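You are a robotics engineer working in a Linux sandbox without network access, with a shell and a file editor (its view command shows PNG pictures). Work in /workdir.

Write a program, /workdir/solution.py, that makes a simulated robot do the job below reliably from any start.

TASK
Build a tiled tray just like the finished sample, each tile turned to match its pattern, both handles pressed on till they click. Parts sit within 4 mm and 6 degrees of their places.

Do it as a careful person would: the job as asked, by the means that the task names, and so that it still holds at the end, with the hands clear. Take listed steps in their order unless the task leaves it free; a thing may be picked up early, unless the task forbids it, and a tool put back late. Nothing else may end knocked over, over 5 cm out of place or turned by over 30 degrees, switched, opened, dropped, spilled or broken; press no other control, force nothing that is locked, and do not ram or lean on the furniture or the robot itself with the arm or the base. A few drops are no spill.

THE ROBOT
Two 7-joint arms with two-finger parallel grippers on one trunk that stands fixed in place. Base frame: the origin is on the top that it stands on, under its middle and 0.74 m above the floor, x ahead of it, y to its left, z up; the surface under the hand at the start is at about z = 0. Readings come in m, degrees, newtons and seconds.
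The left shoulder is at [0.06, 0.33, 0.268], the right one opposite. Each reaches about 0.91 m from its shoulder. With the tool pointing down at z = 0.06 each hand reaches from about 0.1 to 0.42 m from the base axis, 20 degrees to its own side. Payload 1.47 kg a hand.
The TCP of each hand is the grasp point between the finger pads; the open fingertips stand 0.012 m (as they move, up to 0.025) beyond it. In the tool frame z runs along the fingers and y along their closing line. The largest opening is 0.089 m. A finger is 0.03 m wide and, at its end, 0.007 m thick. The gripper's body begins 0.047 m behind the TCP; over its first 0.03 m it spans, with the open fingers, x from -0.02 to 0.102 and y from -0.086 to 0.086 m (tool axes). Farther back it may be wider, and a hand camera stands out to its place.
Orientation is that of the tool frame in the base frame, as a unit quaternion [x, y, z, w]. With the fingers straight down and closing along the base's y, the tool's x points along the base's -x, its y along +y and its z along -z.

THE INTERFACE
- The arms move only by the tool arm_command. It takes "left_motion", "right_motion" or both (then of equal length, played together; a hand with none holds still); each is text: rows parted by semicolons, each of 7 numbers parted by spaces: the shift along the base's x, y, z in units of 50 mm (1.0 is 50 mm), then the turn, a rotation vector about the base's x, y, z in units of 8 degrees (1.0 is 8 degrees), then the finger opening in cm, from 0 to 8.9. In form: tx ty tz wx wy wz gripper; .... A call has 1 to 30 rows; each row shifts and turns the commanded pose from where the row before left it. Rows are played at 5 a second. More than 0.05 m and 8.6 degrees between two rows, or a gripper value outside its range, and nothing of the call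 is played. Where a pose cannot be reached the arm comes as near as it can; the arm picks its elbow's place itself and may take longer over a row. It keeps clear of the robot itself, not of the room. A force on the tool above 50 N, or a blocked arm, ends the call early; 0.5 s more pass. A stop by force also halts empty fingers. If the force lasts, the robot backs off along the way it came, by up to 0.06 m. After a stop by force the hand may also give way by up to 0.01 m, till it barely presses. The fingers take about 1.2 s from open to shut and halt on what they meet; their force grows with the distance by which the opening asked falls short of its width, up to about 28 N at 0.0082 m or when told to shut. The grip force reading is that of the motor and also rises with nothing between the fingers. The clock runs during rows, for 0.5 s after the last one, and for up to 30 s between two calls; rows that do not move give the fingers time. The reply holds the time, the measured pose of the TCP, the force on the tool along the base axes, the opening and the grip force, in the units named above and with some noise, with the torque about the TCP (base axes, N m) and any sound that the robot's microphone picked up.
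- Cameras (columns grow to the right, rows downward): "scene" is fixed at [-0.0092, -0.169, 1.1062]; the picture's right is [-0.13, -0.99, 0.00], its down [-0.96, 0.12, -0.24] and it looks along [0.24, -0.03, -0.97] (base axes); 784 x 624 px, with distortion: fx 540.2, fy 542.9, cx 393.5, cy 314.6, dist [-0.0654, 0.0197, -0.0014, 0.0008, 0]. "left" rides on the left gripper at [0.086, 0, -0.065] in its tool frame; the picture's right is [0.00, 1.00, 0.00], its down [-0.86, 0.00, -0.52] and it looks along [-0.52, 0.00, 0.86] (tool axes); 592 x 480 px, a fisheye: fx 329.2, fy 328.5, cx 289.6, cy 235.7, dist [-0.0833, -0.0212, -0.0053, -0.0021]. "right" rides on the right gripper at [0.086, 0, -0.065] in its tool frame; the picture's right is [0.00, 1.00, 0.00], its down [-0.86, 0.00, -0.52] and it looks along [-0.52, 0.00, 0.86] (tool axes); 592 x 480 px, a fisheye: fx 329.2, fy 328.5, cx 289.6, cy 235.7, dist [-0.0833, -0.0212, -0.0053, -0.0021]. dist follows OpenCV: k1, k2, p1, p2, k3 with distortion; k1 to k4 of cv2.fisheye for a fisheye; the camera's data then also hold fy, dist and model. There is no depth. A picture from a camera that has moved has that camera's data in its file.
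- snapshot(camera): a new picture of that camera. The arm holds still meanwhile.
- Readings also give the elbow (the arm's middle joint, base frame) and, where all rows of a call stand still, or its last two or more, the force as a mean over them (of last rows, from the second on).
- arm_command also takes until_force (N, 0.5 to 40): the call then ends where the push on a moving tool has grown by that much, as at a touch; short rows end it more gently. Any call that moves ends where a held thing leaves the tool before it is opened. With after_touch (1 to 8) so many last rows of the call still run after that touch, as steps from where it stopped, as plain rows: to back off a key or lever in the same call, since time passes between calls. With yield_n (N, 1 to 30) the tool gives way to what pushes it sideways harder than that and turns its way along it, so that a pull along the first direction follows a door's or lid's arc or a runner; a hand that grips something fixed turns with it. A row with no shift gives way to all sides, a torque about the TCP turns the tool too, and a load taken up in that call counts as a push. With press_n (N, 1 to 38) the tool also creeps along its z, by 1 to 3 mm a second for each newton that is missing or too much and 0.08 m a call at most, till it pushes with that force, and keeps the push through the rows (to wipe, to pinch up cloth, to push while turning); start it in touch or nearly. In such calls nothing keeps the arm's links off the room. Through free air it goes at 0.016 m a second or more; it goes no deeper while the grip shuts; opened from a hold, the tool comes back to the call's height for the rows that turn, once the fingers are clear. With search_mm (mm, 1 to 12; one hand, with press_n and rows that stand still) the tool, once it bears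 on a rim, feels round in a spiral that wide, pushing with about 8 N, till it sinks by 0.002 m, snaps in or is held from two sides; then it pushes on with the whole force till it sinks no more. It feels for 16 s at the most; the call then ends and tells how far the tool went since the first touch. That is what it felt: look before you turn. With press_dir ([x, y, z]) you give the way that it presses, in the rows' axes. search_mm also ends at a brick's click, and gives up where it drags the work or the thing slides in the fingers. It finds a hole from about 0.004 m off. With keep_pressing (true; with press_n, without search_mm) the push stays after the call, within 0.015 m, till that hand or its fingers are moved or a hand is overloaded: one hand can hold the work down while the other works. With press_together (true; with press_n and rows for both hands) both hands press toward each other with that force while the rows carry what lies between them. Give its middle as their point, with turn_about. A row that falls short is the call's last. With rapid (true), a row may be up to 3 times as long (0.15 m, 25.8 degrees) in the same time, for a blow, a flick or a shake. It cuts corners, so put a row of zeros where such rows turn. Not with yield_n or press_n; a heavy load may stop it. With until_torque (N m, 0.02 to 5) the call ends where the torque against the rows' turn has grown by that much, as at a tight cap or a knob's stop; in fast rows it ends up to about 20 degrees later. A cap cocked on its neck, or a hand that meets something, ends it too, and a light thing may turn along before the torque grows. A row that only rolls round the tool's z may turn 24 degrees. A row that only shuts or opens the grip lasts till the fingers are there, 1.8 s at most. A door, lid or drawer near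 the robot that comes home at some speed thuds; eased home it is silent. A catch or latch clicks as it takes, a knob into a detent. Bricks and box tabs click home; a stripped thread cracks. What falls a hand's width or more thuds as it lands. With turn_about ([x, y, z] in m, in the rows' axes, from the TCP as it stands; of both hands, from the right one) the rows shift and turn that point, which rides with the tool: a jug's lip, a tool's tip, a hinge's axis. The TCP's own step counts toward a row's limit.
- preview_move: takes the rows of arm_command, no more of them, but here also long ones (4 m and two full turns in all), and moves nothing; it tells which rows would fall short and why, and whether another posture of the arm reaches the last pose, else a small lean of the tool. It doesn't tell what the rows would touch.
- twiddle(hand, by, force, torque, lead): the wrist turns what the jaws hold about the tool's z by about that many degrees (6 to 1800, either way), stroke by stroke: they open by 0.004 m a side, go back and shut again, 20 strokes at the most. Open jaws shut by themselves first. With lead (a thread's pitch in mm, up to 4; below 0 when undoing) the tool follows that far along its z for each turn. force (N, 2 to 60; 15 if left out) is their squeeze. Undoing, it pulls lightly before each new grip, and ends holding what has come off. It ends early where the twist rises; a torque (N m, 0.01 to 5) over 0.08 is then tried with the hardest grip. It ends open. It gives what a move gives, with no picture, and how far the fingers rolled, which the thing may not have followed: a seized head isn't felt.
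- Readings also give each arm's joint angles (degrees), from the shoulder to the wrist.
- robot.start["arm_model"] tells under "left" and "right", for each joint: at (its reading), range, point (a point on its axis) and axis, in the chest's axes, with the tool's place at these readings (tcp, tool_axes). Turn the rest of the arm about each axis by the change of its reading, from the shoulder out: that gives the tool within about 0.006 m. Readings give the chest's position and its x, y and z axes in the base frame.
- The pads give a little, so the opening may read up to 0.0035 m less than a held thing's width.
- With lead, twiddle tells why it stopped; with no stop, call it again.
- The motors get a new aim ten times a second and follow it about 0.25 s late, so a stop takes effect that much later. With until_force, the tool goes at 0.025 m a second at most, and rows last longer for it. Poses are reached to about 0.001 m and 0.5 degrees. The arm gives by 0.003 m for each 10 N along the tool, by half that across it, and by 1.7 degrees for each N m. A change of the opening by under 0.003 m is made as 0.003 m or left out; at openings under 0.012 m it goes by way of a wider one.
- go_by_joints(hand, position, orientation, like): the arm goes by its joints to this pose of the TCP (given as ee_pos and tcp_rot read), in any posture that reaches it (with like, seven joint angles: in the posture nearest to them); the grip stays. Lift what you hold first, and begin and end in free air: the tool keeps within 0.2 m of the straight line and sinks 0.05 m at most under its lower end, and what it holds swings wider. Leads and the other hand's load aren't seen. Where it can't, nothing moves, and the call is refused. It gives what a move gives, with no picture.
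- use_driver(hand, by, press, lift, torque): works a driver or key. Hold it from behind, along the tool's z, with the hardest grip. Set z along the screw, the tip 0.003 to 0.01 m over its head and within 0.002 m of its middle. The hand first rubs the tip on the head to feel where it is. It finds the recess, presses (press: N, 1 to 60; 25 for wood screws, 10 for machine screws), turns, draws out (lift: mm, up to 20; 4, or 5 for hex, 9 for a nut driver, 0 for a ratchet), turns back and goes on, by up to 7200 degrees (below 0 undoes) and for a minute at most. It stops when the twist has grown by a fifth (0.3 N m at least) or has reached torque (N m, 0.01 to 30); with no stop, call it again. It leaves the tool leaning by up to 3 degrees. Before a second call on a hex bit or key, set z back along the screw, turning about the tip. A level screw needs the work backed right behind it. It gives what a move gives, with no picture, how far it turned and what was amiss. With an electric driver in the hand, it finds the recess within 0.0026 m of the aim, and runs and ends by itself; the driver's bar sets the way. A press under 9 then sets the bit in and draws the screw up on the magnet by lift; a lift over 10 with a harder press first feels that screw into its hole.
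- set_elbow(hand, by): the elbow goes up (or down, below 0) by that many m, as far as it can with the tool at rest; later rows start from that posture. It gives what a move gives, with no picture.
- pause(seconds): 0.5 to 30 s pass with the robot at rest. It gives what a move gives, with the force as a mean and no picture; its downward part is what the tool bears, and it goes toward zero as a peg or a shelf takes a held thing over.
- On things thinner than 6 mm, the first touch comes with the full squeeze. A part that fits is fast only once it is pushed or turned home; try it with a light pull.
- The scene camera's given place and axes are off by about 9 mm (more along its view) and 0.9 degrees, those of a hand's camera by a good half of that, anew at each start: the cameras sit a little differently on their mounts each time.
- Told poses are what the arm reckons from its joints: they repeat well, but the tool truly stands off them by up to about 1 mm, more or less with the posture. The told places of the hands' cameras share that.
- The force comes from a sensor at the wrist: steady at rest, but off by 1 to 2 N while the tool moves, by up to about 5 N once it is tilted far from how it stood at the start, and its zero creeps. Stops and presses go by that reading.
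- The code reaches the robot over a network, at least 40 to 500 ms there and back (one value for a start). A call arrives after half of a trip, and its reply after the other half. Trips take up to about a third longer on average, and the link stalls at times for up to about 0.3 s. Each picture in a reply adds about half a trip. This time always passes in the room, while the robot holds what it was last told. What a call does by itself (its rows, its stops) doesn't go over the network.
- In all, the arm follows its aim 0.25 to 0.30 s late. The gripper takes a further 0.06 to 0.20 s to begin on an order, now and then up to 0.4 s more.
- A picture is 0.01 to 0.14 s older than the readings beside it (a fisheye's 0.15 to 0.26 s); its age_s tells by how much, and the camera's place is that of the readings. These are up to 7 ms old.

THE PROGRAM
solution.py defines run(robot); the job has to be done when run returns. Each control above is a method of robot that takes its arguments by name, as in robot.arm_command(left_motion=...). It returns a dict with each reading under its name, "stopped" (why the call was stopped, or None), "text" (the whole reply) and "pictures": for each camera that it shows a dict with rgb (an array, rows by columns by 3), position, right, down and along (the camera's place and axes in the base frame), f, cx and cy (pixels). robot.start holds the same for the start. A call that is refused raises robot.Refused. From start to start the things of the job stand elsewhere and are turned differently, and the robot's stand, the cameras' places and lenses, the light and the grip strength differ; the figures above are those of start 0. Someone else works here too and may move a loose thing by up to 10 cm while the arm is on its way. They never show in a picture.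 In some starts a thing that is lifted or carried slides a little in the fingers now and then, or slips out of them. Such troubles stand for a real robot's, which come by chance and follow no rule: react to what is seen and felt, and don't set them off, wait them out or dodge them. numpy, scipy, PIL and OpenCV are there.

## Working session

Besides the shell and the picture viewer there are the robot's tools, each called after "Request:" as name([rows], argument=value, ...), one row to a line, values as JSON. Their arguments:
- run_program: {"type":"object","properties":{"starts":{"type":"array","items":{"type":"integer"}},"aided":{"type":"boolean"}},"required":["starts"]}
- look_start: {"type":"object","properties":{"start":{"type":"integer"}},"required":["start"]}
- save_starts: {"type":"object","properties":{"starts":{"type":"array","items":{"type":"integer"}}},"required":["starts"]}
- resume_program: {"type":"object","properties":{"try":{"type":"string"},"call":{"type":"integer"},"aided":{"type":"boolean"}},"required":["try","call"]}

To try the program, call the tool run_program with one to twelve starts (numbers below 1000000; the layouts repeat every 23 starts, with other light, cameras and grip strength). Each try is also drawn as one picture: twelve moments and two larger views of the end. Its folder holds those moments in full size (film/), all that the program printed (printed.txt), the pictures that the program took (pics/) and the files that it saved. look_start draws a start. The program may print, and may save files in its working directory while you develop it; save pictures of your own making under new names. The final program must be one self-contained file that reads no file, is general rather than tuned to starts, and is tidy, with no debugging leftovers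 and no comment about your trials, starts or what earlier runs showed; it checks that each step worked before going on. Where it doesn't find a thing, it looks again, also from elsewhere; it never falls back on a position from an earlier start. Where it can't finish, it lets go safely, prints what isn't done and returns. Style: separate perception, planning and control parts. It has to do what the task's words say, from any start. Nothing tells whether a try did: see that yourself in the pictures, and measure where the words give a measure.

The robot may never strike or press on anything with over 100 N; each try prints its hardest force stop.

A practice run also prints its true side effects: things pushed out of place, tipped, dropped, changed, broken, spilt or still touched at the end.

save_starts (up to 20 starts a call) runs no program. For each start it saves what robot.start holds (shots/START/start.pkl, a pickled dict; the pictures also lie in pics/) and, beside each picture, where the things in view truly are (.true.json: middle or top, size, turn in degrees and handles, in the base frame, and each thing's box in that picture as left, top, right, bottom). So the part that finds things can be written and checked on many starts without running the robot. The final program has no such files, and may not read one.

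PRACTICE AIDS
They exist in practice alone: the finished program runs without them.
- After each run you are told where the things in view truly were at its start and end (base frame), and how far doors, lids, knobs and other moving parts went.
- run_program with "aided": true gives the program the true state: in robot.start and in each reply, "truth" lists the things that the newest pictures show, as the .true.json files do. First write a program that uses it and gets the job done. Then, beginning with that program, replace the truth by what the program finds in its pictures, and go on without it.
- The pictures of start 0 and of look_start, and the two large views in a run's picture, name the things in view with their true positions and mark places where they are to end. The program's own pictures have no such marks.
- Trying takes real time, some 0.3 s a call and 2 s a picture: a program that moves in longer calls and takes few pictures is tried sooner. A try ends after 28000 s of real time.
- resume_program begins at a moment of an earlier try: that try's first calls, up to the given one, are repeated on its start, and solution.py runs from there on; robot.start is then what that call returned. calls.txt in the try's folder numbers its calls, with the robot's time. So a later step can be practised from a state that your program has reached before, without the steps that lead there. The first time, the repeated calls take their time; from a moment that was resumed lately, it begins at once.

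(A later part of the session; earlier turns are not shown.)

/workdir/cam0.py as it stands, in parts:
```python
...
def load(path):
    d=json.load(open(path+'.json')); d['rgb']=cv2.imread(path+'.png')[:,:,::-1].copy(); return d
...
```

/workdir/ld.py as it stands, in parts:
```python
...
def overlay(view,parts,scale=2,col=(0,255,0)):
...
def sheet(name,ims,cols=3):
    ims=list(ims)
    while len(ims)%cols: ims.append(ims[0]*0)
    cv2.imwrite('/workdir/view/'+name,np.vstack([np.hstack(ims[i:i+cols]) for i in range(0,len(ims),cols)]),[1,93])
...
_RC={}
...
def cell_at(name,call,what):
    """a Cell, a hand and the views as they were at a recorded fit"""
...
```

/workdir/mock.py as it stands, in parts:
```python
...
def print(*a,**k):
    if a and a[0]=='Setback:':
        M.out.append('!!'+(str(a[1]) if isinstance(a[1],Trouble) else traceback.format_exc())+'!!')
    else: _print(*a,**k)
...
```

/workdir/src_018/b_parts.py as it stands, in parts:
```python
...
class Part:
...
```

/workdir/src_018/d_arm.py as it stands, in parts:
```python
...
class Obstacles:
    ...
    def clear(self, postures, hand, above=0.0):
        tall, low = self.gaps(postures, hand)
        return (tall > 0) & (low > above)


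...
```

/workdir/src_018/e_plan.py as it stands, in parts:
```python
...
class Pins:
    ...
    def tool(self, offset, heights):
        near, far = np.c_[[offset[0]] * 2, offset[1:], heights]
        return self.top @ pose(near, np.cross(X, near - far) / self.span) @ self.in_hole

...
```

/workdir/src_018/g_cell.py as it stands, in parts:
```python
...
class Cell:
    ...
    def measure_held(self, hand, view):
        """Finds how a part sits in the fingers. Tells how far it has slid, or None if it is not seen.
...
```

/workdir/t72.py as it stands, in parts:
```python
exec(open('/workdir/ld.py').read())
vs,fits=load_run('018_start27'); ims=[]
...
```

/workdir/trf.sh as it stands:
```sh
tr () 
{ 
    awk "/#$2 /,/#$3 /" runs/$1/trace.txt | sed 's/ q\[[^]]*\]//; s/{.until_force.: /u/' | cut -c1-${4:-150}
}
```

View /workdir/view/a.jpg

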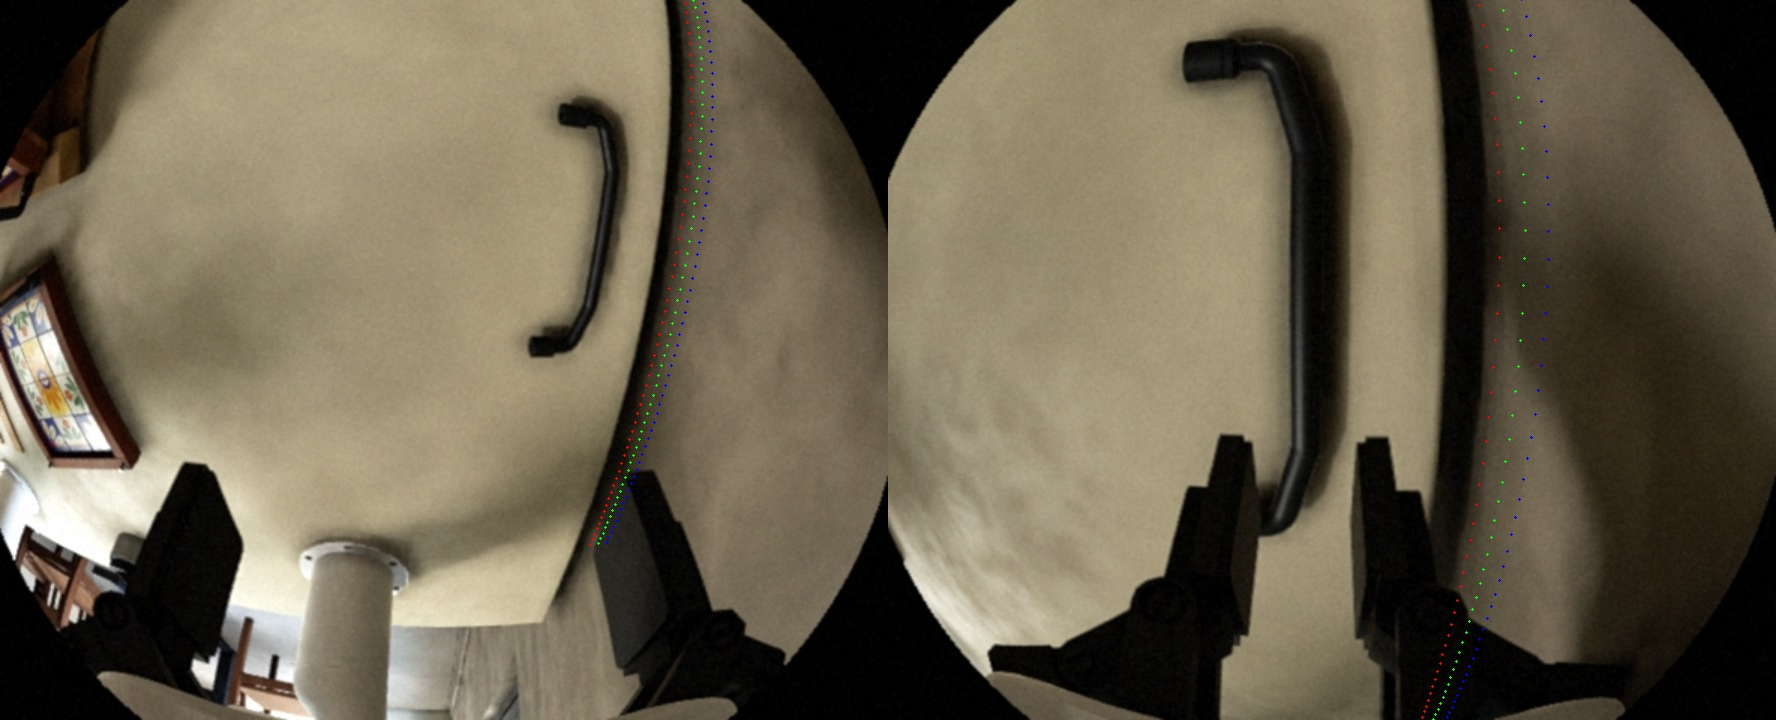

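```bash
cd /workdir; . trf.sh; tr 018_start28 622 645 160 | grep -v "tile \[" | cut -c1-190; grep -n "#63[0-9] " runs/018_start28/trace.txt | cut -c1-170; echo; tr 018_start28 890 972 160 | grep -v "tile \[" | grep -v "go_\|snap" | cut -c1-150
```

```text
   #622 t1133 arm r p[ 339.6 -450.9   62.7] F[-0.1, -0.8, 0.0] w16.0/26   
   #623 t1137 arm r p[ 341.1 -451.5   58. ] F[-0.3, 0.5, 0.2] w16.0/25 u2}  
       feel <find_pin [-0.41  0.18 -0.6 ] [ 0.19  0.22 -0.12]
       hole <find_pin 1 [-0.24  1.12 -8.03]
       middle <slip_on_pins [-0.59  0.53  1.23]
   #624 t1138 arm r p[ 341.  -451.4   58. ] F[-0.1, 0.5, 0.5] w16.0/25   
   #625 t1140 arm r p[ 341.5 -451.7   44.9] F[-0.1, 0.6, 1.1] w16.0/25 u2.5} stopped in row 10 (right hand): TOUCH 
       feel <slip_on_pins [0.21 0.42 0.3 ] [0.18 0.11 0.01]
   #626 t1142 arm r p[ 341.5 -451.7   44.8] F[0.0, 0.4, 0.6] w22.0/0   
   #627 t1143 arm r p[ 341.  -451.5   99.6] F[-0.1, 0.5, 0.5] w22.0/0   
   #628 t1144 arm r p[ 366.3 -421.8  101. ] F[-0.2, 0.3, 0.3] w22.0/0   
   #629 snap 127
       fit_outlines <fit_tray m1.00 moved [0.01 0.23 1.41] 0.06
       fit_part <part_in m0.96 moved [-0.24 -0.04  0.  ] [-0.   -0.01  0.02]
FILL handle [109.5   0. ] cpu 180
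PICK right handle [ 291.18 -621.14    6.7 ] y154.36 t95.0 cost 1.6 tilt 0 roll -95 along -1 open 23
   #630 t1148 arm r p[ 366.  -422.1  101. ] F[-0.3, 0.3, 0.4] w22.0/0   
   #631 t1149 go_ r p[ 290.6 -621.3   80.9] F[0.2, 0.4, 0.8] w22.0/0 offlike 1  
   #632 snap 128
       fit_loose <pick m0.88 handle [ 292.12 -621.73    6.25] y154.72 t95.0 moved [ 0.94 -0.58 -0.44]
   #633 t1151 arm r p[ 291.5 -621.6   47.5] F[-0.1, 0.5, 0.5] w22.0/0   
   #634 t1153 arm r p[ 291.6 -621.6   25.2] F[-0.1, 0.2, 0.5] w22.0/0 u3}  
       feel <come_down [ 0.   -0.12 -0.64] [ 0.    0.   -0.01]
   #635 t1154 arm r p[ 291.6 -621.8   25.9] F[-0.5, 0.6, 2.1] w11.2/28   
   #636 t1155 arm r p[ 290.9 -621.7   81.2] F[-0.1, 0.3, -0.4] w11.2/28   
   #637 snap 129
       fit_part <measure_held m1.00 moved [ 0.28 -0.14 -3.58] [-4.28  0.79  0.36]
       fit_part <measure_held m1.00 moved [ 0.53 -0.16 -0.17] [-0.23  1.08 -0.01]
PASS_ON 
>>> Setback: no clear way for the right arm
RECOVER 
   #638 t1162 arm r p[ 291.8 -621.1   95.5] F[-0.3, 0.2, -0.6] w11.2/28   
SET_DOWN 
   #639 t1163 go_ l p[163.  611.2 299.4] F[0.1, 0.0, -0.1] w36.0/0 offlike 1  
   #640 t1165 go_ r p[ 397.  -610.7   82.5] F[-0.3, 0.5, -0.4] w10.8/28 offlike 4  
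   #641 t1166 arm r p[ 396.1 -610.9   52.7] F[-0.3, 0.4, -0.6] w10.8/28   
   #642 t1168 arm r p[ 396.7 -611.4   30.9] F[-0.4, 0.6, 0.8] w10.8/28 u5} stopped in row 9 (right hand): TOUCH 
       feel <set_down [ 0.15 -0.41  4.09] [ 0.01  0.14 -0.22]
   #643 t1170 arm r p[ 396.7 -611.4   30.9] F[-0.1, 0.7, 0.3] w19.3/0   
   #644 t1171 arm r p[ 396.7 -611.2   83. ] F[-0.3, 0.6, 0.3] w19.3/0   
   #645 t1173 arm r p[ 396.9 -611.1   83. ] F[-0.3, 0.6, 0.2] w88.7/0   
1087:   #630 t1148 arm r p[ 366.  -422.1  101. ] q[-29 -17  13 157   6  40 165] F[-0.3, 0.3, 0.4] w22.0/0   
1088:   #631 t1149 go_ r p[ 290.6 -621.3   80.9] q[-30  -4 -22 148  -2  35 156] F[0.2, 0.4, 0.8] w22.0/0 offlike 1  
1089:   #632 snap 128
1091:   #633 t1151 arm r p[ 291.5 -621.6   47.5] q[-29   3 -22 149   2  28 152] F[-0.1, 0.5, 0.5] w22.0/0   
1092:   #634 t1153 arm r p[ 291.6 -621.6   25.2] q[-30   7 -21 149   6  24 149] F[-0.1, 0.2, 0.5] w22.0/0 {'until_force': 3}  
1094:   #635 t1154 arm r p[ 291.6 -621.8   25.9] q[-30   7 -21 149   6  24 150] F[-0.5, 0.6, 2.1] w11.2/28   
1095:   #636 t1155 arm r p[ 290.9 -621.7   81.2] q[-29  -4 -23 148  -2  35 156] F[-0.1, 0.3, -0.4] w11.2/28   
1096:   #637 snap 129
1102:   #638 t1162 arm r p[ 291.8 -621.1   95.5] q[-29  -6 -22 148  -4  38 157] F[-0.3, 0.2, -0.6] w11.2/28   
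1104:   #639 t1163 go_ l p[163.  611.2 299.4] q[-69 -36   0 137   0  79  90] F[0.1, 0.0, -0.1] w36.0/0 offlike 1  

   #893 t1661 arm r p[361.1 -16.6 129.6] F[2.6, -4.7, 1.6] w31.1/0 u6}  
       feel <pass_on [ 0.44  0.04 -0.19] [-0.24 -0.08  0.02]
   #894 t1663 arm r p[360.1 -16.1 130. ] F[2.5, -4.3, 2.7] w10.8/28   
   #895 t1664 arm l p[410.   17.6 129.8] F[0.2, 0.4, 0.0] w30.4/0   
   #896 t1666 arm l p[409.7  97.4 129.8] F[0.4, 0.1, -0.1] w30.4/0   
MOUNT 
       fit_part <measure_held m0.83 moved [ 0.03  0.18 -8.11] [ 0.8 -3.   0.2]
       fit_part <measure_held m0.36 moved [-2.82 -0.04 -0.14] [0.32 3.48 0.27]
       fit_part <measure_held m0.82 moved [ 0.71  0.09 -1.09] [-0.04 -1.05 -0.08]
>>> Setback: the handle does not sit in the fingers as it should
RECOVER 
SET_DOWN 
   #902 t1680 arm r p[ 186.4 -677.3   72.2] F[0.0, 0.3, -0.6] w10.8/28   
   #903 t1683 arm r p[ 186.7 -677.8   49.6] F[-0.4, 0.9, 1.8] w10.8/28 u5} stopped in row 9 (right hand): TOUCH 
       feel <set_down [ 0.22 -0.55  3.25] [-0.02 -0.13  0.03]
   #904 t1684 arm r p[ 187.1 -677.1   49.9] F[-0.1, 0.0, 0.2] w18.7/0   
   #905 t1686 arm r p[ 185.8 -677.1  102.8] F[0.3, 0.3, 0.1] w18.7/0   
   #906 t1688 arm r p[ 186.5 -677.5  102.8] F[0.0, 0.3, 0.1] w88.7/0   
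       fit_outlines <fit_tray m0.90 moved [0.19 0.82 1.08] -0.16
       take_stock <g missing []
          rack [ 0.   48.13  0.  ] y0.00 t0.0
          tray bottom [ 369.62 -343.98    9.08] y82.98 t0.1
          long rail [ 285.78 -333.6    19.14] y82.95 t0.1
          long rail [ 453.54 -354.33   19.03] y82.94 t0.1
          short rail [ 383.22 -235.34   19.22] y172.99 t0.1
          short rail [ 356.48 -452.74   18.94] y172.96 t0.1
          handle [ 383.64 -234.79   71.28] y172.93 t0.1
          loose handle [ 186.47 -678.99   40.3 ] y155.04 t0.0
FILL handle [-109.5    0. ] cpu 265
PICK right handle [ 186.47 -678.99   40.3 ] y155.04 t0.0 cost 1.0 tilt 0 roll 0 along -1 open 23
   #927 t1731 arm r p[ 188.9 -465.4  254.2] F[0.4, -1.3, 0.6] w22.9/0   
       fit_loose <pick m0.98 handle [ 186.42 -678.44   40.44] y155.14 t0.0 moved [-0.05  0.55  0.14]
   #930 t1736 arm r p[ 186.8 -678.3   78.7] F[0.1, 0.2, 0.3] w22.9/0   
   #931 t1738 arm r p[ 187.1 -678.5   56.8] F[-0.1, 0.2, 0.1] w22.9/0 u3}  
       feel <come_down [ 0.16  0.18 -0.23] [-0.05 -0.23 -0.1 ]
   #932 t1739 arm r p[ 186.9 -678.3   56.6] F[0.4, -0.1, 0.3] w10.8/28   
   #933 t1740 arm r p[ 186.5 -678.2  111.9] F[0.1, 0.1, -0.3] w10.8/27   
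MOUNT 
       fit_part <measure_held m0.27 moved [-0.61  0.17  0.91] [0.45 3.07 0.17]
       fit_part <measure_held m0.21 moved [ 0.01  0.27 -0.06] [0.18 1.78 0.05]
>>> Setback: the handle does not sit in the fingers as it should
RECOVER 
SET_DOWN 
   #937 t1746 arm r p[ 186.3 -678.8   81.7] F[0.0, 0.0, 0.2] w0.0/21  stopped in row 2 (right hand): the held thing left the tool; the commanded pose 
>>> Setback: a handle is not in the right hand
RECOVER 
   #938 t1748 arm r p[ 186.8 -677.7   81.3] F[0.0, 0.1, 0.3] w4.0/0   
   #939 t1749 arm r p[ 186.  -678.1   96.9] F[0.2, -0.2, 0.0] w4.0/0   
   #940 t1751 arm r p[ 186.  -678.1   96.7] F[0.1, -0.1, 0.2] w88.4/0   
       fit_outlines <fit_tray m0.93 moved [0.21 0.   1.9 ] 0.02
       take_stock <g missing []
          rack [ 0.   48.13  0.  ] y0.00 t0.0
          tray bottom [ 369.83 -343.97    9.9 ] y83.00 t0.1
          long rail [ 285.97 -333.6    19.74] y82.96 t0.1
          long rail [ 453.73 -354.29   20.05] y82.96 t0.1
          short rail [ 383.37 -235.32   19.94] y173.01 t0.1
          short rail [ 356.7  -452.72   19.86] y172.98 t0.1
          handle [ 383.67 -234.7    72.  ] y172.95 t0.1
          loose handle [ 188.32 -679.39   40.81] y155.15 t0.0
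FILL handle [-109.5    0. ] cpu 282
PICK right handle [ 188.32 -679.39   40.81] y155.15 t0.0 cost 1.6 tilt 0 roll 0 along -1 open 23
   #961 t1790 arm r p[ 218.4 -447.   256.4] F[0.1, 0.1, 0.4] w22.3/0   
       fit_loose <pick m1.00 handle [ 187.96 -680.     40.81] y155.12 t0.0 moved [-0.35 -0.6   0.  ]
   #964 t1796 arm r p[ 186.7 -680.2   79.2] F[0.2, 0.1, 0.4] w22.3/0   
   #965 t1798 arm r p[ 187.6 -680.1   57.8] F[0.0, 0.0, 0.6] w22.3/0 u3}  
       feel <come_down [ 0.17 -0.35  0.4 ] [ 0.23 -0.02  0.17]
   #966 t1799 arm r p[ 187.6 -680.2   57.8] F[0.1, 0.3, 1.9] w11.2/28   
   #967 t1800 arm r p[ 187.6 -680.1  112.9] F[0.2, -0.1, -0.8] w11.2/28   
MOUNT 
       fit_part <measure_held m0.37 moved [-1.24  0.1   1.31] [0.48 3.29 0.28]
       fit_part <measure_held m0.23 moved [-0.53  0.26 -0.07] [0.19 1.73 0.12]
>>> Setback: the handle does not sit in the fingers as it should
RECOVER 
SET_DOWN 
   #971 t1809 arm r p[ 245.1 -650.6   81.9] F[0.2, 0.0, -0.3] w10.8/28   
   #972 t1811 arm r p[ 245.7 -651.5   57.3] F[0.0, 0.3, 2.9] w10.8/28 u5}  
```

```bash
cd /workdir; . trf.sh; tr 018_start42 248 262 160 | grep -v "^          .*tile \[" | cut -c1-150; tr 018_start43 318 333 160 | grep -v "^          .*tile \[" | cut -c1-150;  tr 018_start25 940 953 160 | grep -v "^          .*tile \[" | cut -c1-150
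```

```text
   #248 t449 arm l p[392.8  14.7  86.5] F[0.0, 0.0, 0.4] w56.0/0   
   #249 snap 57
       fit_outlines <fit_tray m1.00 moved [-0.51  0.   -0.05] -0.10
       fit_part <part_in m0.98 moved [ 0.31 -0.1  -1.07] [0.29 0.07 0.13]
       gap_for <advance 51.5
FILL border tile [-75.75   0.  ] cpu 64
PICK left border tile [200.49 247.55  17.07] y85.98 t0.1 cost 4.2 tilt 14 roll 0 along 0 open 62
   #250 t452 arm l p[393.   14.6  86.8] F[0.0, -0.2, 0.4] w61.9/0   
   #251 t454 go_ l p[205.8 247.1  88.3] F[0.1, 0.2, -0.7] w61.9/0 offlike 1  
   #252 snap 58
       fit_loose <pick m0.98 border tile [200.06 248.01  17.07] y86.01 t0.1 moved [-0.43  0.46 -0.01]
   #253 t455 arm l p[205.5 248.2  55.2] F[-0.2, 0.3, -0.5] w61.9/0   
   #254 t457 arm l p[205.9 248.2  33.3] F[-0.2, 0.1, -0.6] w61.9/0 u3}  
       feel <come_down [ 0.18  0.59 -0.38] [ 0.18 -0.19  0.15]
   #255 t459 arm l p[205.6 248.1  33.3] F[-0.2, 0.2, -0.4] w50.0/25   
   #256 t460 arm l p[205.6 247.6  88.4] F[-0.7, 0.4, -1.1] w50.0/25   
MOUNT 
>>> Setback: the border tile cannot be brought to its place
RECOVER 
   #257 t462 arm l p[205.5 247.4 103.5] F[-0.2, 0.0, -1.0] w50.0/25   
SET_DOWN 
   #258 t465 go_ l p[567.  240.3  81.4] F[-0.2, 0.0, 0.7] w50.0/25 offlike 3  
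   #259 t466 arm l p[566.8 240.8  50.9] F[-0.2, -0.3, 0.3] w50.0/25   
   #260 t469 arm l p[566.9 240.   26. ] F[-1.1, -0.3, 3.0] w50.0/25 u5}  
       feel <set_down [ 0.5  -0.71  0.59] [ 0.06 -0.02 -0.05]
   #261 t470 arm l p[566.1 241.2  24.7] F[-0.3, -0.4, 0.9] w58.1/0   
   #262 t471 arm l p[566.7 240.8  81.3] F[0.1, -0.4, 0.9] w58.1/0   
   #318 t655 arm r p[ 367.8 -339.9   35.8] F[-0.2, -0.3, 0.3] w0.0/23 u3}  
       feel <come_down [-0.12  0.16  0.03] [-0.03  0.24 -0.19]
   #319 t658 arm r p[ 347.6 -338.6   35.7] F[0.5, 0.1, 0.2] w0.0/23 u5}  
       feel <push [ 0.85  0.33 -0.07] [-0.03  0.24 -0.02]
   #320 t662 arm r p[ 388.4 -342.4   34.7] F[-2.2, -0.3, 1.2] w0.0/23 u5}  
       feel <push [-0.69 -1.21 -1.07] [-0.03  0.41 -0.19]
   #321 t664 arm r p[ 382.2 -341.8   90. ] F[0.5, -0.1, -0.1] w0.0/23   
FILL border tile [75.75  0.  ] cpu 80
PICK right border tile [ 206.5  -238.25   17.05] y177.51 t0.1 cost 5.0 tilt 14 roll 0 along 0 open 62
   #322 t666 arm r p[ 382.4 -341.8   90.4] F[0.3, 0.0, -0.1] w61.6/0   
   #323 t669 go_ r p[ 206.6 -232.5   88.4] F[0.3, -0.5, 0.4] w61.6/0 offlike 2  
   #324 snap 72
       fit_loose <pick m0.98 border tile [ 206.03 -238.12   17.72] y177.47 t0.1 moved [-0.47  0.13  0.67]
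   #325 t671 arm r p[ 206.2 -232.7   56.2] F[0.4, 0.5, 0.5] w61.6/0   
   #326 t674 arm r p[ 206.4 -232.4   34. ] F[-0.1, 0.5, 0.3] w61.6/0 u3}  
       feel <come_down [ 0.12  0.11 -0.36] [ 0.02  0.23 -0.19]
   #327 t675 arm r p[ 206.3 -232.4   34.2] F[-0.2, 0.3, 0.7] w50.0/26   
   #328 t677 arm r p[ 205.9 -233.    89.7] F[0.3, 0.3, -0.4] w50.0/26   
MOUNT 
>>> Setback: the border tile cannot be brought to its place
RECOVER 
   #329 t678 arm r p[ 206.9 -232.1  104. ] F[0.0, 0.0, -0.2] w50.0/26   
SET_DOWN 
   #330 t683 go_ r p[ 127.2 -689.7   81.7] F[0.1, 0.5, -0.2] w50.0/26 offlike 2  
   #331 t684 arm r p[ 127.8 -689.1   51.3] F[0.0, 0.3, -0.2] w50.0/26   
   #332 t687 arm r p[ 127.7 -689.8   26.2] F[0.4, 0.3, 1.2] w50.0/26 u5}  
       feel <set_down [ 0.15 -0.14  0.77] [ 0.18 -0.03  0.08]
   #333 t688 arm r p[ 127.7 -689.6   25.1] F[0.3, 0.3, 0.4] w58.0/0   
   #940 t2473 arm l p[429.1 -66.1  33.5] F[-0.3, 0.3, 0.2] w56.0/0   
   #941 t2475 arm l p[429.6 -65.8  89.1] F[-0.4, -0.2, 0.0] w56.0/0   
   #942 t2476 arm l p[410.2 -67.4  86.3] F[-0.1, -0.1, 0.2] w56.0/0   
   #943 snap 304
       fit_outlines <fit_tray m1.00 moved [ 0.29 -0.1  -0.18] -0.19
       fit_part <part_in m0.98 moved [ 0.34  0.04 -0.37] [ 0.54 -0.13  0.1 ]
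       gap_for <advance 52.2
FILL border tile [-75.75   0.  ] cpu 1300
PICK left border tile [199.98 248.1   17.15] y85.95 t0.1 cost 4.7 tilt 14 roll 0 along 0 open 62
   #944 t2480 arm l p[410.2 -67.7  86.3] F[-0.1, 0.0, 0.1] w62.0/0   
   #945 t2483 go_ l p[204.9 247.7  88.9] F[0.0, 0.0, 0.4] w62.0/0 offlike 3  
   #946 snap 305
       fit_loose <pick m0.98 border tile [200.4  247.98  17.28] y85.81 t0.1 moved [ 0.42 -0.12  0.13]
   #947 t2485 arm l p[205.8 247.8  56. ] F[0.1, 0.0, 0.3] w62.0/0   
   #948 t2487 arm l p[206.2 247.6  33.4] F[0.1, 0.1, 0.3] w62.0/0 u3}  
       feel <come_down [ 0.18  0.05 -0.51] [0.01 0.05 0.03]
   #949 t2489 arm l p[206.2 247.5  33.6] F[-0.2, 0.5, 1.1] w50.0/25   
   #950 t2491 arm l p[206.3 247.9  89.2] F[-0.1, 0.0, -0.6] w50.0/25   
MOUNT 
>>> Setback: the border tile cannot be brought to its place
RECOVER 
   #951 t2493 arm l p[205.9 247.9 103.8] F[-0.2, 0.4, -0.1] w50.0/25   
SET_DOWN 
   #952 t2496 go_ l p[578.2 238.6  81.5] F[-0.1, -0.1, -0.2] w50.0/25 offlike 0  
   #953 t2497 arm l p[577.2 239.2  51.1] F[0.1, 0.4, 0.4] w50.0/25   
```

```bash
cd /workdir; cat > t73.py <<'E'
exec(open('/workdir/ld.py').read())
ims=[]
for a in sys.argv[1:]:
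    run,calls=a.split(':')
    for call in calls.split(','):
        c,h,v=cell_at(run,int(call),'measure_held'); v=v[0]
        p=Part(h.held.kind,v.tool@h.held.pose); r=c.measure_held(h,v); print(run,call,r)
        im=overlay(v,[p],1.2,(0,0,255)); im2=overlay(v,[Part(h.held.kind,v.tool@h.held.pose)],1.2); m=(im2==(0,255,0)).all(-1); im[m]=(0,255,0)
        cv2.putText(im,'%s:%s %s'%(run[4:],call,r and round(r*1000,1)),(5,15),0,.5,(0,255,255),1); ims.append(im)
    _RC.clear()
sheet('a.jpg',ims,3)
E
python3 t73.py 018_start28:900,935,969,1002 2>&1 | tail; python3 - <<'E'
import pickle
for r in ('018_start28','018_start25'):
    print([c for n,c,f in pickle.load(open(f'/workdir/runs/{r}/fits.pkl','rb'))[0] if n=='measure_held'])
E
```

```text
018_start28 900 0.015959797787965285
018_start28 935 None
018_start28 969 None
Traceback (most recent call last):
  File "/workdir/t73.py", line 6, in <module>
    c,h,v=cell_at(run,int(call),'measure_held'); v=v[0]
          ~~~~~~~^^^^^^^^^^^^^^^^^^^^^^^^^^^^^^
  File "<string>", line 81, in cell_at
IndexError: list index out of range
[74, 111, 135, 160, 201, 248, 264, 281, 308, 324, 342, 358, 376, 423, 437, 452, 467, 482, 527, 602, 637, 673, 699, 776, 853, 880, 900, 935, 969, 1004, 1088, 1166, 1243, 1356, 1384, 1454]
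[63, 102, 147, 187, 336, 467, 483, 562, 578, 628, 677, 693, 732, 771, 790, 829, 845, 861, 920, 936, 1008, 1013, 1028, 1043, 1082, 1129, 1197, 1469, 1494]
```

```bash
cd /workdir; python3 t73.py 018_start28:900,935,969 018_start25:147,187,483 2>&1 | tail
```

```text
018_start28 900 0.015959797787965285
018_start28 935 None
018_start28 969 None
018_start25 147 None
018_start25 187 None
018_start25 483 None
```

View /workdir/view/a.jpg

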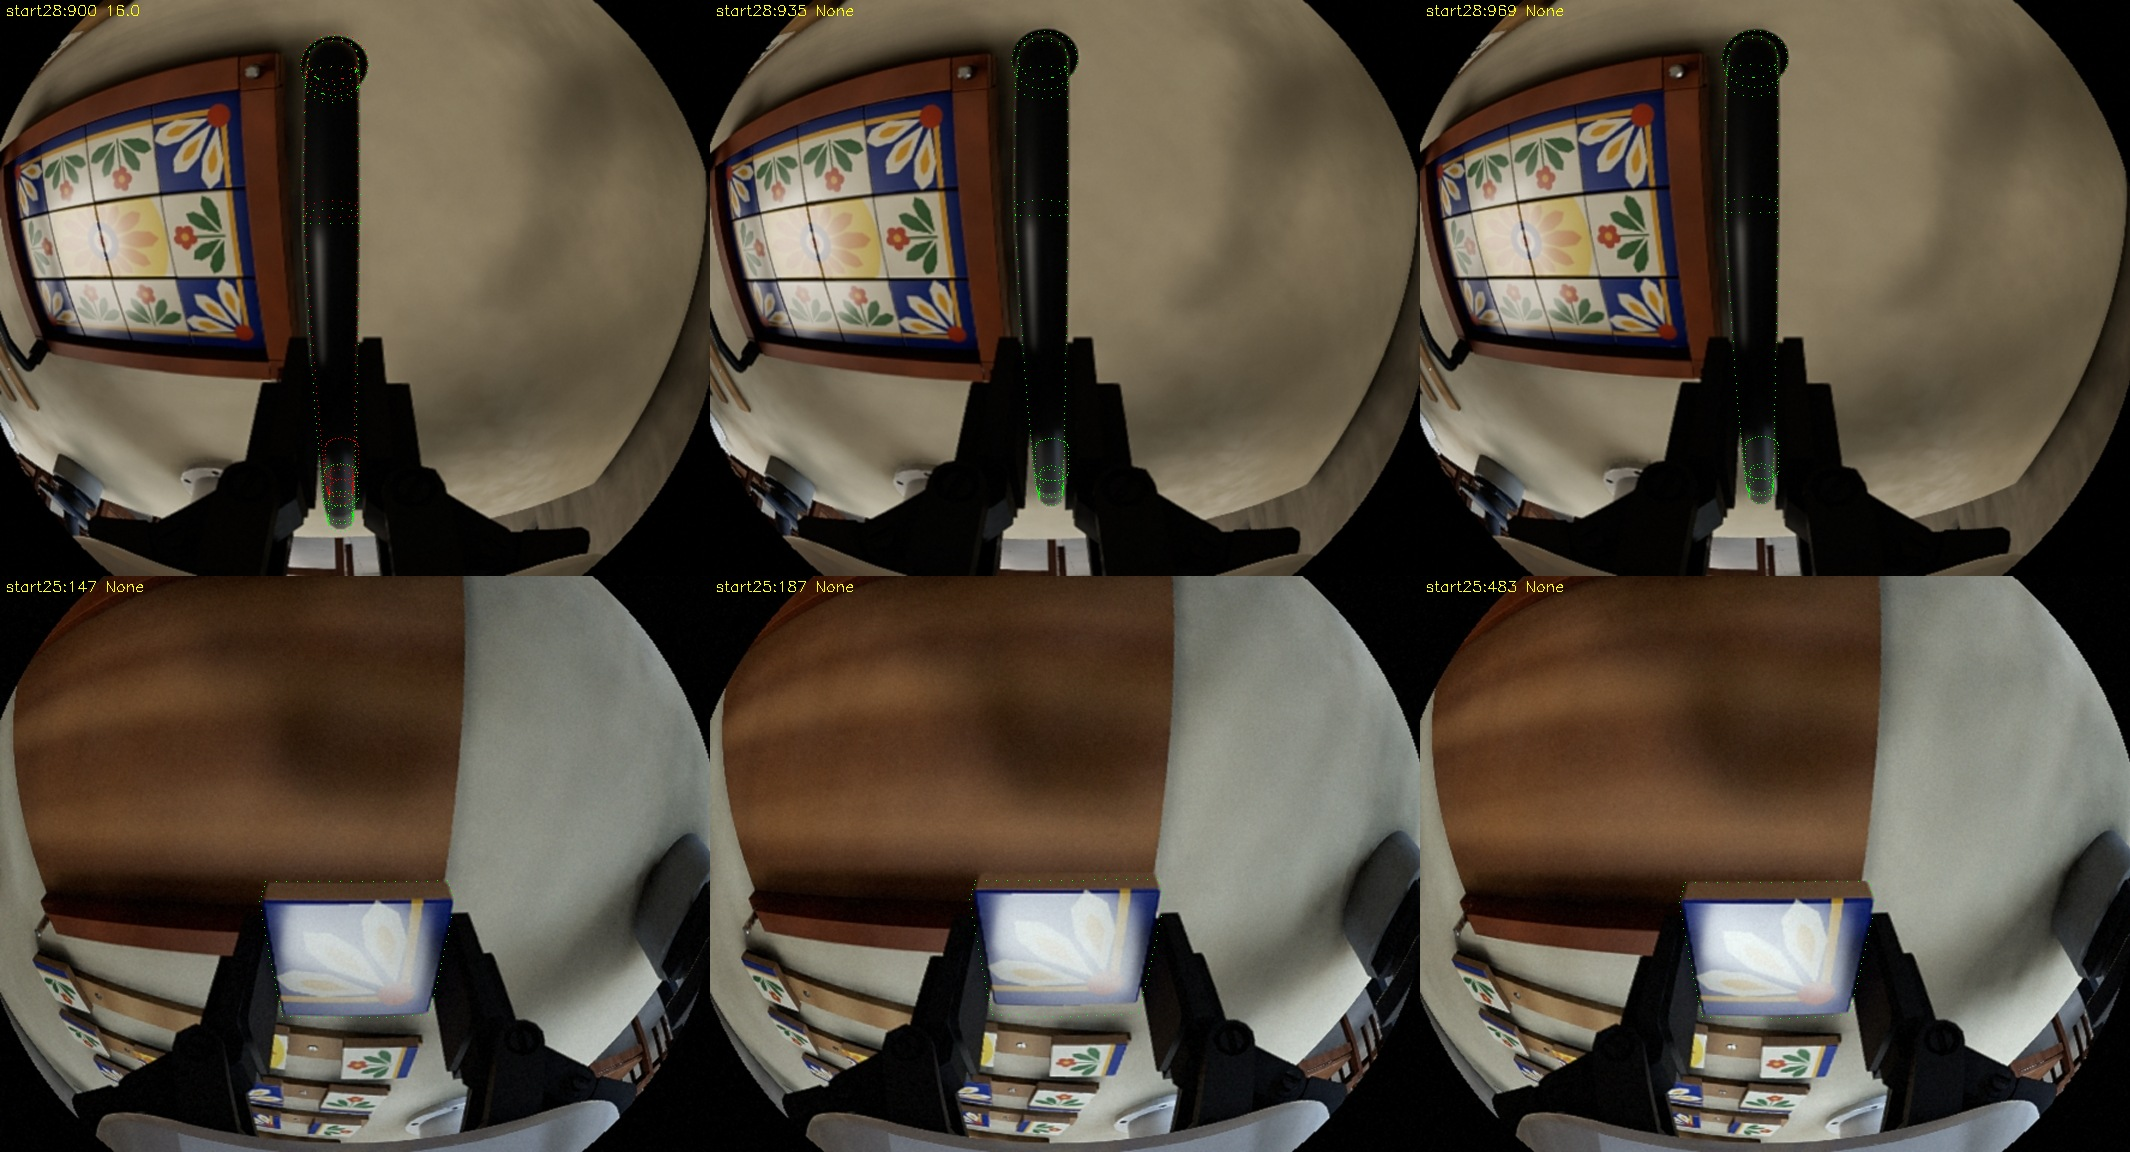

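```bash
cd /workdir; cat src/c_see.py
```

```text
# ======================================================================================
# Perception: pictures, tiles and the cameras' mounts
# ======================================================================================

NOMINAL_MOUNT = shift(.08625, 0, -.0647) @ turn(Y, -31.13 * DEG) @ turn(Z, 90 * DEG)
TILE_GRID = grid(np.arange(100) - 49.5, np.arange(100) - 49.5) * 0.5 * MM


class Camera:
    """What is learnt of a hand's camera: how it sits on the tool, and the colour in which it shows the bench."""

    def __init__(self):
        self.mount = NOMINAL_MOUNT
        self.white = np.ones(3, np.float32)
        self.calibrated = False


class View:
    """A picture of a hand's fisheye camera, with the pose of the tool when it was taken."""

    def __init__(self, picture, camera, position, opening):
        self.picture, self.camera, self.focal = picture, camera, picture["f"]
        self.rgb = picture["rgb"].astype(np.float32) / 255
        axes = Rotation.from_matrix(np.array([picture["right"], picture["down"], picture["along"]]).T).as_matrix()
        self.tool = shift(*position)
        self.tool[:3, :3] = axes @ NOMINAL_MOUNT[:3, :3].T
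        self.gripper = Part(gripper_kind(opening), self.tool)

    @property
    def eye(self):
        return (self.tool @ self.camera.mount)[:3, 3]

    def project(self, points, mount=None):
        local = apply(inverse(self.tool @ (self.camera.mount if mount is None else mount)), points)
        radius = norm(local[..., :2]) + 1e-12
        angle = np.minimum(np.arctan2(radius, local[..., 2]), 1.2)
        scale = angle * np.polyval([*self.picture["dist"][::-1], 1], angle ** 2) / radius
        lens = self.picture
        return local[..., :2] * scale[..., None] * (lens["f"], lens["fy"]) + (lens["cx"], lens["cy"])

    def colours_at(self, pixels):
        """Colours at a 2-D array of pixels, relative to the bench's colour."""
        rgb = cv2.remap(self.rgb, np.float32(pixels), None, cv2.INTER_LINEAR, borderMode=cv2.BORDER_REPLICATE)
        return rgb / self.camera.white

    def colours(self, points):
        return self.colours_at(self.project(points))

    def sees(self, points, others=()):
        """Whether points lie in the picture, hidden neither by the gripper nor by other parts."""
        pixels = self.project(points)
        height, width = self.rgb.shape[:2]
        seen = ((pixels > 4) & (pixels < (width - 5, height - 5))).all(-1)
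        seen &= norm(pixels - (self.picture["cx"], self.picture["cy"])) < 0.87 * self.focal
        for part in (self.gripper, *others):
            if seen.any():
                seen[seen] = ~hidden_by(part, self.eye, points[seen])
        return seen


def hidden_by(part, eye, points):
    eye, points = apply(inverse(part.pose), eye), apply(inverse(part.pose), points)
    low, high = np.minimum(points.min(0), eye), np.maximum(points.max(0), eye)
    hidden = np.zeros(len(points), bool)
    for solid in part.kind.solids:
        if (solid.corners.min(0) < high).all() and (solid.corners.max(0) > low).all():
            hidden |= solid.hides(eye, points)
    return hidden


class Doubt:
    """How far a pose may be off: standard deviations along and about the axes of a frame."""

    def __init__(self, shifts_mm, turns_degrees, frame=None):
        self.spread = np.r_[np.array(shifts_mm) * MM, np.array(turns_degrees) * DEG]
        self.frame = frame

    def frame_for(self, part):
        return flat_pose(*part.pose[:3, 3], yaw_of(part.pose)) if self.frame is None else self.frame

    def motions(self, frame, points):
        """How points move for each of the six unknowns, taken in standard deviations: [n, 6, 3]."""
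        axes = frame[:3, :3].T
        turns = np.cross(axes, (points - frame[:3, 3])[:, None])
        return np.concatenate([np.broadcast_to(axes, turns.shape), turns], 1) * self.spread[:, None]

    def change(self, frame, unknowns):
        step = unknowns * self.spread
        return frame @ pose(step[:3], step[3:]) @ inverse(frame)


def flat_doubt(shift_mm, turn_degrees):
    """For a thing that lies level at a known height."""
    return Doubt((shift_mm, shift_mm, 0.4), (0.1, 0.1, turn_degrees))


def tile_evidence(view, tile, doubt, frame, blur, others):
    """Normal equations for the move that fits a tile's pattern to a picture, and how well it matches; None if hidden."""
    points = apply(tile.pose, TILE_GRID)
    seen = np.kron(view.sees(points[2::4, 2::4], others), np.ones((4, 4), np.uint8))
    seen = cv2.erode(seen, np.ones((5, 5)), borderValue=0, iterations=2)[::2, ::2] > 0
    if seen.mean() < 0.35 or (view.eye - tile.pose[:3, 3]) @ tile.pose[:3, 2] < 0:
        return None
    pixel = norm(view.eye - tile.pose[:3, 3]) / view.focal / (0.5 * MM)
    face = cv2.GaussianBlur(tile.kind.face, (0, 0), np.hypot(0.9 * pixel, blur), borderType=cv2.BORDER_REPLICATE)
    shown = cv2.GaussianBlur(view.colours(points), (0, 0), blur, borderType=cv2.BORDER_REPLICATE)[::2, ::2][seen]
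    points, expected = points[::2, ::2][seen], face[::2, ::2][seen]
    x, y = TILE_GRID[::2, ::2][seen][:, :2].T * 40
    shading = np.c_[x * 0 + 1, x, y, x * x, x * y, y * y]
    # Glare on the glaze veils the pattern, so its strength may vary over the tile.
    tinted = expected @ np.linalg.lstsq(np.c_[expected, shading], shown, rcond=None)[0][:3]
    terms = np.c_[expected, shading, tinted.mean(1)[:, None] * shading[:, 1:3]]
    solve = np.linalg.pinv(terms)
    tint = solve @ shown
    rest = shown - terms @ tint
    slopes = np.stack([g[::2, ::2][seen] @ tint[:3] for g in np.gradient(face, 0.5 * MM, axis=(0, 1))], 1)
    motions, sight = doubt.motions(frame, points) @ tile.pose[:3, :3], (points - view.eye) @ tile.pose[:3, :3]
    slides = motions[..., :2] - motions[..., 2:] * (sight[:, :2] / sight[:, 2:])[:, None]
    effects = -(slides @ slopes).reshape(len(points), -1)
    effects = (effects - terms @ (solve @ effects)).reshape(-1, 6, 3).transpose(1, 0, 2).reshape(6, -1)
    noise = 40 * rest.var() + 1e-6
    return effects @ effects.T / noise, effects @ rest.ravel() / noise, likeness(shown, expected, shading)


def fit_tile(views, tile, doubt, others=()):
    """Moves a tile till its pattern matches the nearest pictures of it. Gives the tile and how well it matches."""
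    frame, moved, unknowns, middle = doubt.frame_for(tile), tile, np.zeros(6), tile.pose[:3, 3]
    views = sorted(views, key=lambda view: norm(view.eye - middle) + (not view.sees(middle[None], others)[0]))[:4]
    for blur in (6, 4, 2.5, 1.5, 1.2, 1.2):
        evidence = list(filter(None, (tile_evidence(view, moved, doubt, frame, blur, others) for view in views)))
        if not evidence:
            return tile, 0.0
        firmness, pulls, matches = zip(*evidence)
        unknowns += np.linalg.solve(sum(firmness) + np.eye(6), sum(pulls) - unknowns)
        moved = Part(tile.kind, doubt.change(frame, unknowns) @ tile.pose)
    return moved, max(matches)


def likeness(shown, expected, shading):
    """The lower of the correlations in brightness and in hue, once smooth shading is taken out of both."""
    mix = np.array([[.33, .33, .33], [.7, -.7, 0], [.4, .4, -.8]]).T
    shown, expected = ((c - shading @ np.linalg.lstsq(shading, c, rcond=None)[0]) @ mix for c in (shown, expected))
    return min(np.sum(a * b) / np.sqrt((np.sum(a * a) + 1e-4 * len(a)) * np.sum(b * b))
               for a, b in ((shown[:, :1], expected[:, :1]), (shown[:, 1:], expected[:, 1:])))


def tile_guesses(view, centre, reach):
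    """Tiles whose pattern roughly shows within reach of a point, at that point's height; the likeliest first."""
    step = 2.5 * MM
    count = int((reach + 0.03) / step)
    fine = (np.arange(-2 * count, 2 * count) + 0.5) * step / 2
    faces = [(kind, quarter, np.ascontiguousarray(np.rot90(cv2.resize(kind.face[5:-5, 5:-5], (18, 18),
              interpolation=cv2.INTER_AREA), quarter))) for kind in TILES for quarter in range(4)]
    guesses = []
    for yaw in np.arange(0, 90, 11.25) * DEG:
        frame = flat_pose(*centre, yaw)
        plane = view.colours(apply(frame, grid(fine, fine)))
        plane = cv2.resize(plane, None, fx=0.5, fy=0.5, interpolation=cv2.INTER_AREA)
        scores = np.array([cv2.matchTemplate(plane, face, cv2.TM_CCOEFF_NORMED) for _, _, face in faces])
        best = scores.max(0)
        for i, j in np.argwhere((best > 0.45) & (best == cv2.dilate(best, np.ones((9, 9))))):
            kind, quarter, _ = faces[scores[:, i, j].argmax()]
            place = frame @ flat_pose((i + 9 - count) * step, (j + 9 - count) * step, 0, quarter * np.pi / 2)
            if norm(place[:3, 3] - centre) < reach:
                guesses.append((best[i, j], Part(kind, place)))
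    return apart([tile for _, tile in sorted(guesses, key=lambda guess: -guess[0])], 0.015)


def apart(parts, distance):
    """The parts that keep a distance from all kept before them."""
    kept = []
    for part in parts:
        if all(norm(part.pose[:2, 3] - other.pose[:2, 3]) > distance for other in kept):
            kept.append(part)
    return kept


GOOD_TILE_MATCH = 0.78


def find_tiles(view, centre, reach):
    """The tiles that lie level within reach of a point, at that point's height."""
    fits = [fit_tile([view], guess, flat_doubt(5, 10)) for guess in tile_guesses(view, centre, reach)]
    return apart([tile for tile, match in sorted(fits, key=lambda fit: -fit[1]) if match > GOOD_TILE_MATCH], 0.04)


def calibrate(camera, views, centre):
    """Finds the mount for which the tiles about a point lie in the same places in all views. Tells whether it is sure."""
    sightings = []
    for view in views:
        sightings += [(view, tile) for tile in find_tiles(view, centre, 0.2)]
    for _ in range(2):
        if len(sightings) < 12:
            return False
        tiles = apart([tile for _, tile in sightings], 0.04)
        places = np.array([tile.pose[:3, 3] for tile in tiles])
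        owners = [norm(places - tile.pose[:3, 3]).argmin() for _, tile in sightings]
        pixels = [view.project(tile.pose[:3, 3]) for view, tile in sightings]

        def mount_of(unknowns):
            return NOMINAL_MOUNT @ pose(unknowns[:3], unknowns[3:6])

        def misses(unknowns):
            mount = mount_of(unknowns)
            points = np.c_[unknowns[7:].reshape(-1, 2), np.full(len(tiles), TILE_ON_RACK + unknowns[6])]
            seen = {view: view.project(points, mount) for view in views}
            errors = [seen[view][owner] - pixel for (view, _), owner, pixel in zip(sightings, owners, pixels)]
            return np.r_[np.ravel(errors), unknowns[:7] / np.array([.02, .02, .02, .04, .04, .04, .001])]

        found = least_squares(misses, np.r_[np.zeros(7), places[:, :2].ravel()], x_scale=MM, loss="soft_l1", f_scale=0.4)
        camera.mount = mount_of(found.x)
        errors = norm(found.fun[:-7].reshape(-1, 2))
        places[:, :2], places[:, 2] = found.x[7:].reshape(-1, 2), TILE_ON_RACK
        fits = [(view, *fit_tile([view], Part(tile.kind, flat_pose(*places[owner], yaw_of(tile.pose))), flat_doubt(2, 3)))
                for (view, tile), owner, error in zip(sightings, owners, errors) if error < 3]
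        sightings = [(view, tile) for view, tile, match in fits if match > GOOD_TILE_MATCH]
    turn_doubt = 0.5 * np.sqrt(np.diag(np.linalg.pinv(found.jac.T @ found.jac))[3:6].max())
    return len(sightings) >= 12 and np.median(errors) < 0.8 and turn_doubt < 0.1 * DEG


def bench_colour(views):
    """The commonest bright colour of the bench's top."""
    samples = []
    for view in views:
        points = grid(np.arange(0.1, 0.72, 0.01), view.eye[1] + np.arange(-0.3, 0.3, 0.01))
        samples.append((view.colours(points) * view.camera.white)[view.sees(points)])
    samples = np.vstack(samples)
    return np.median(samples[samples.sum(1) > np.quantile(samples.sum(1), 0.45)], axis=0)
```

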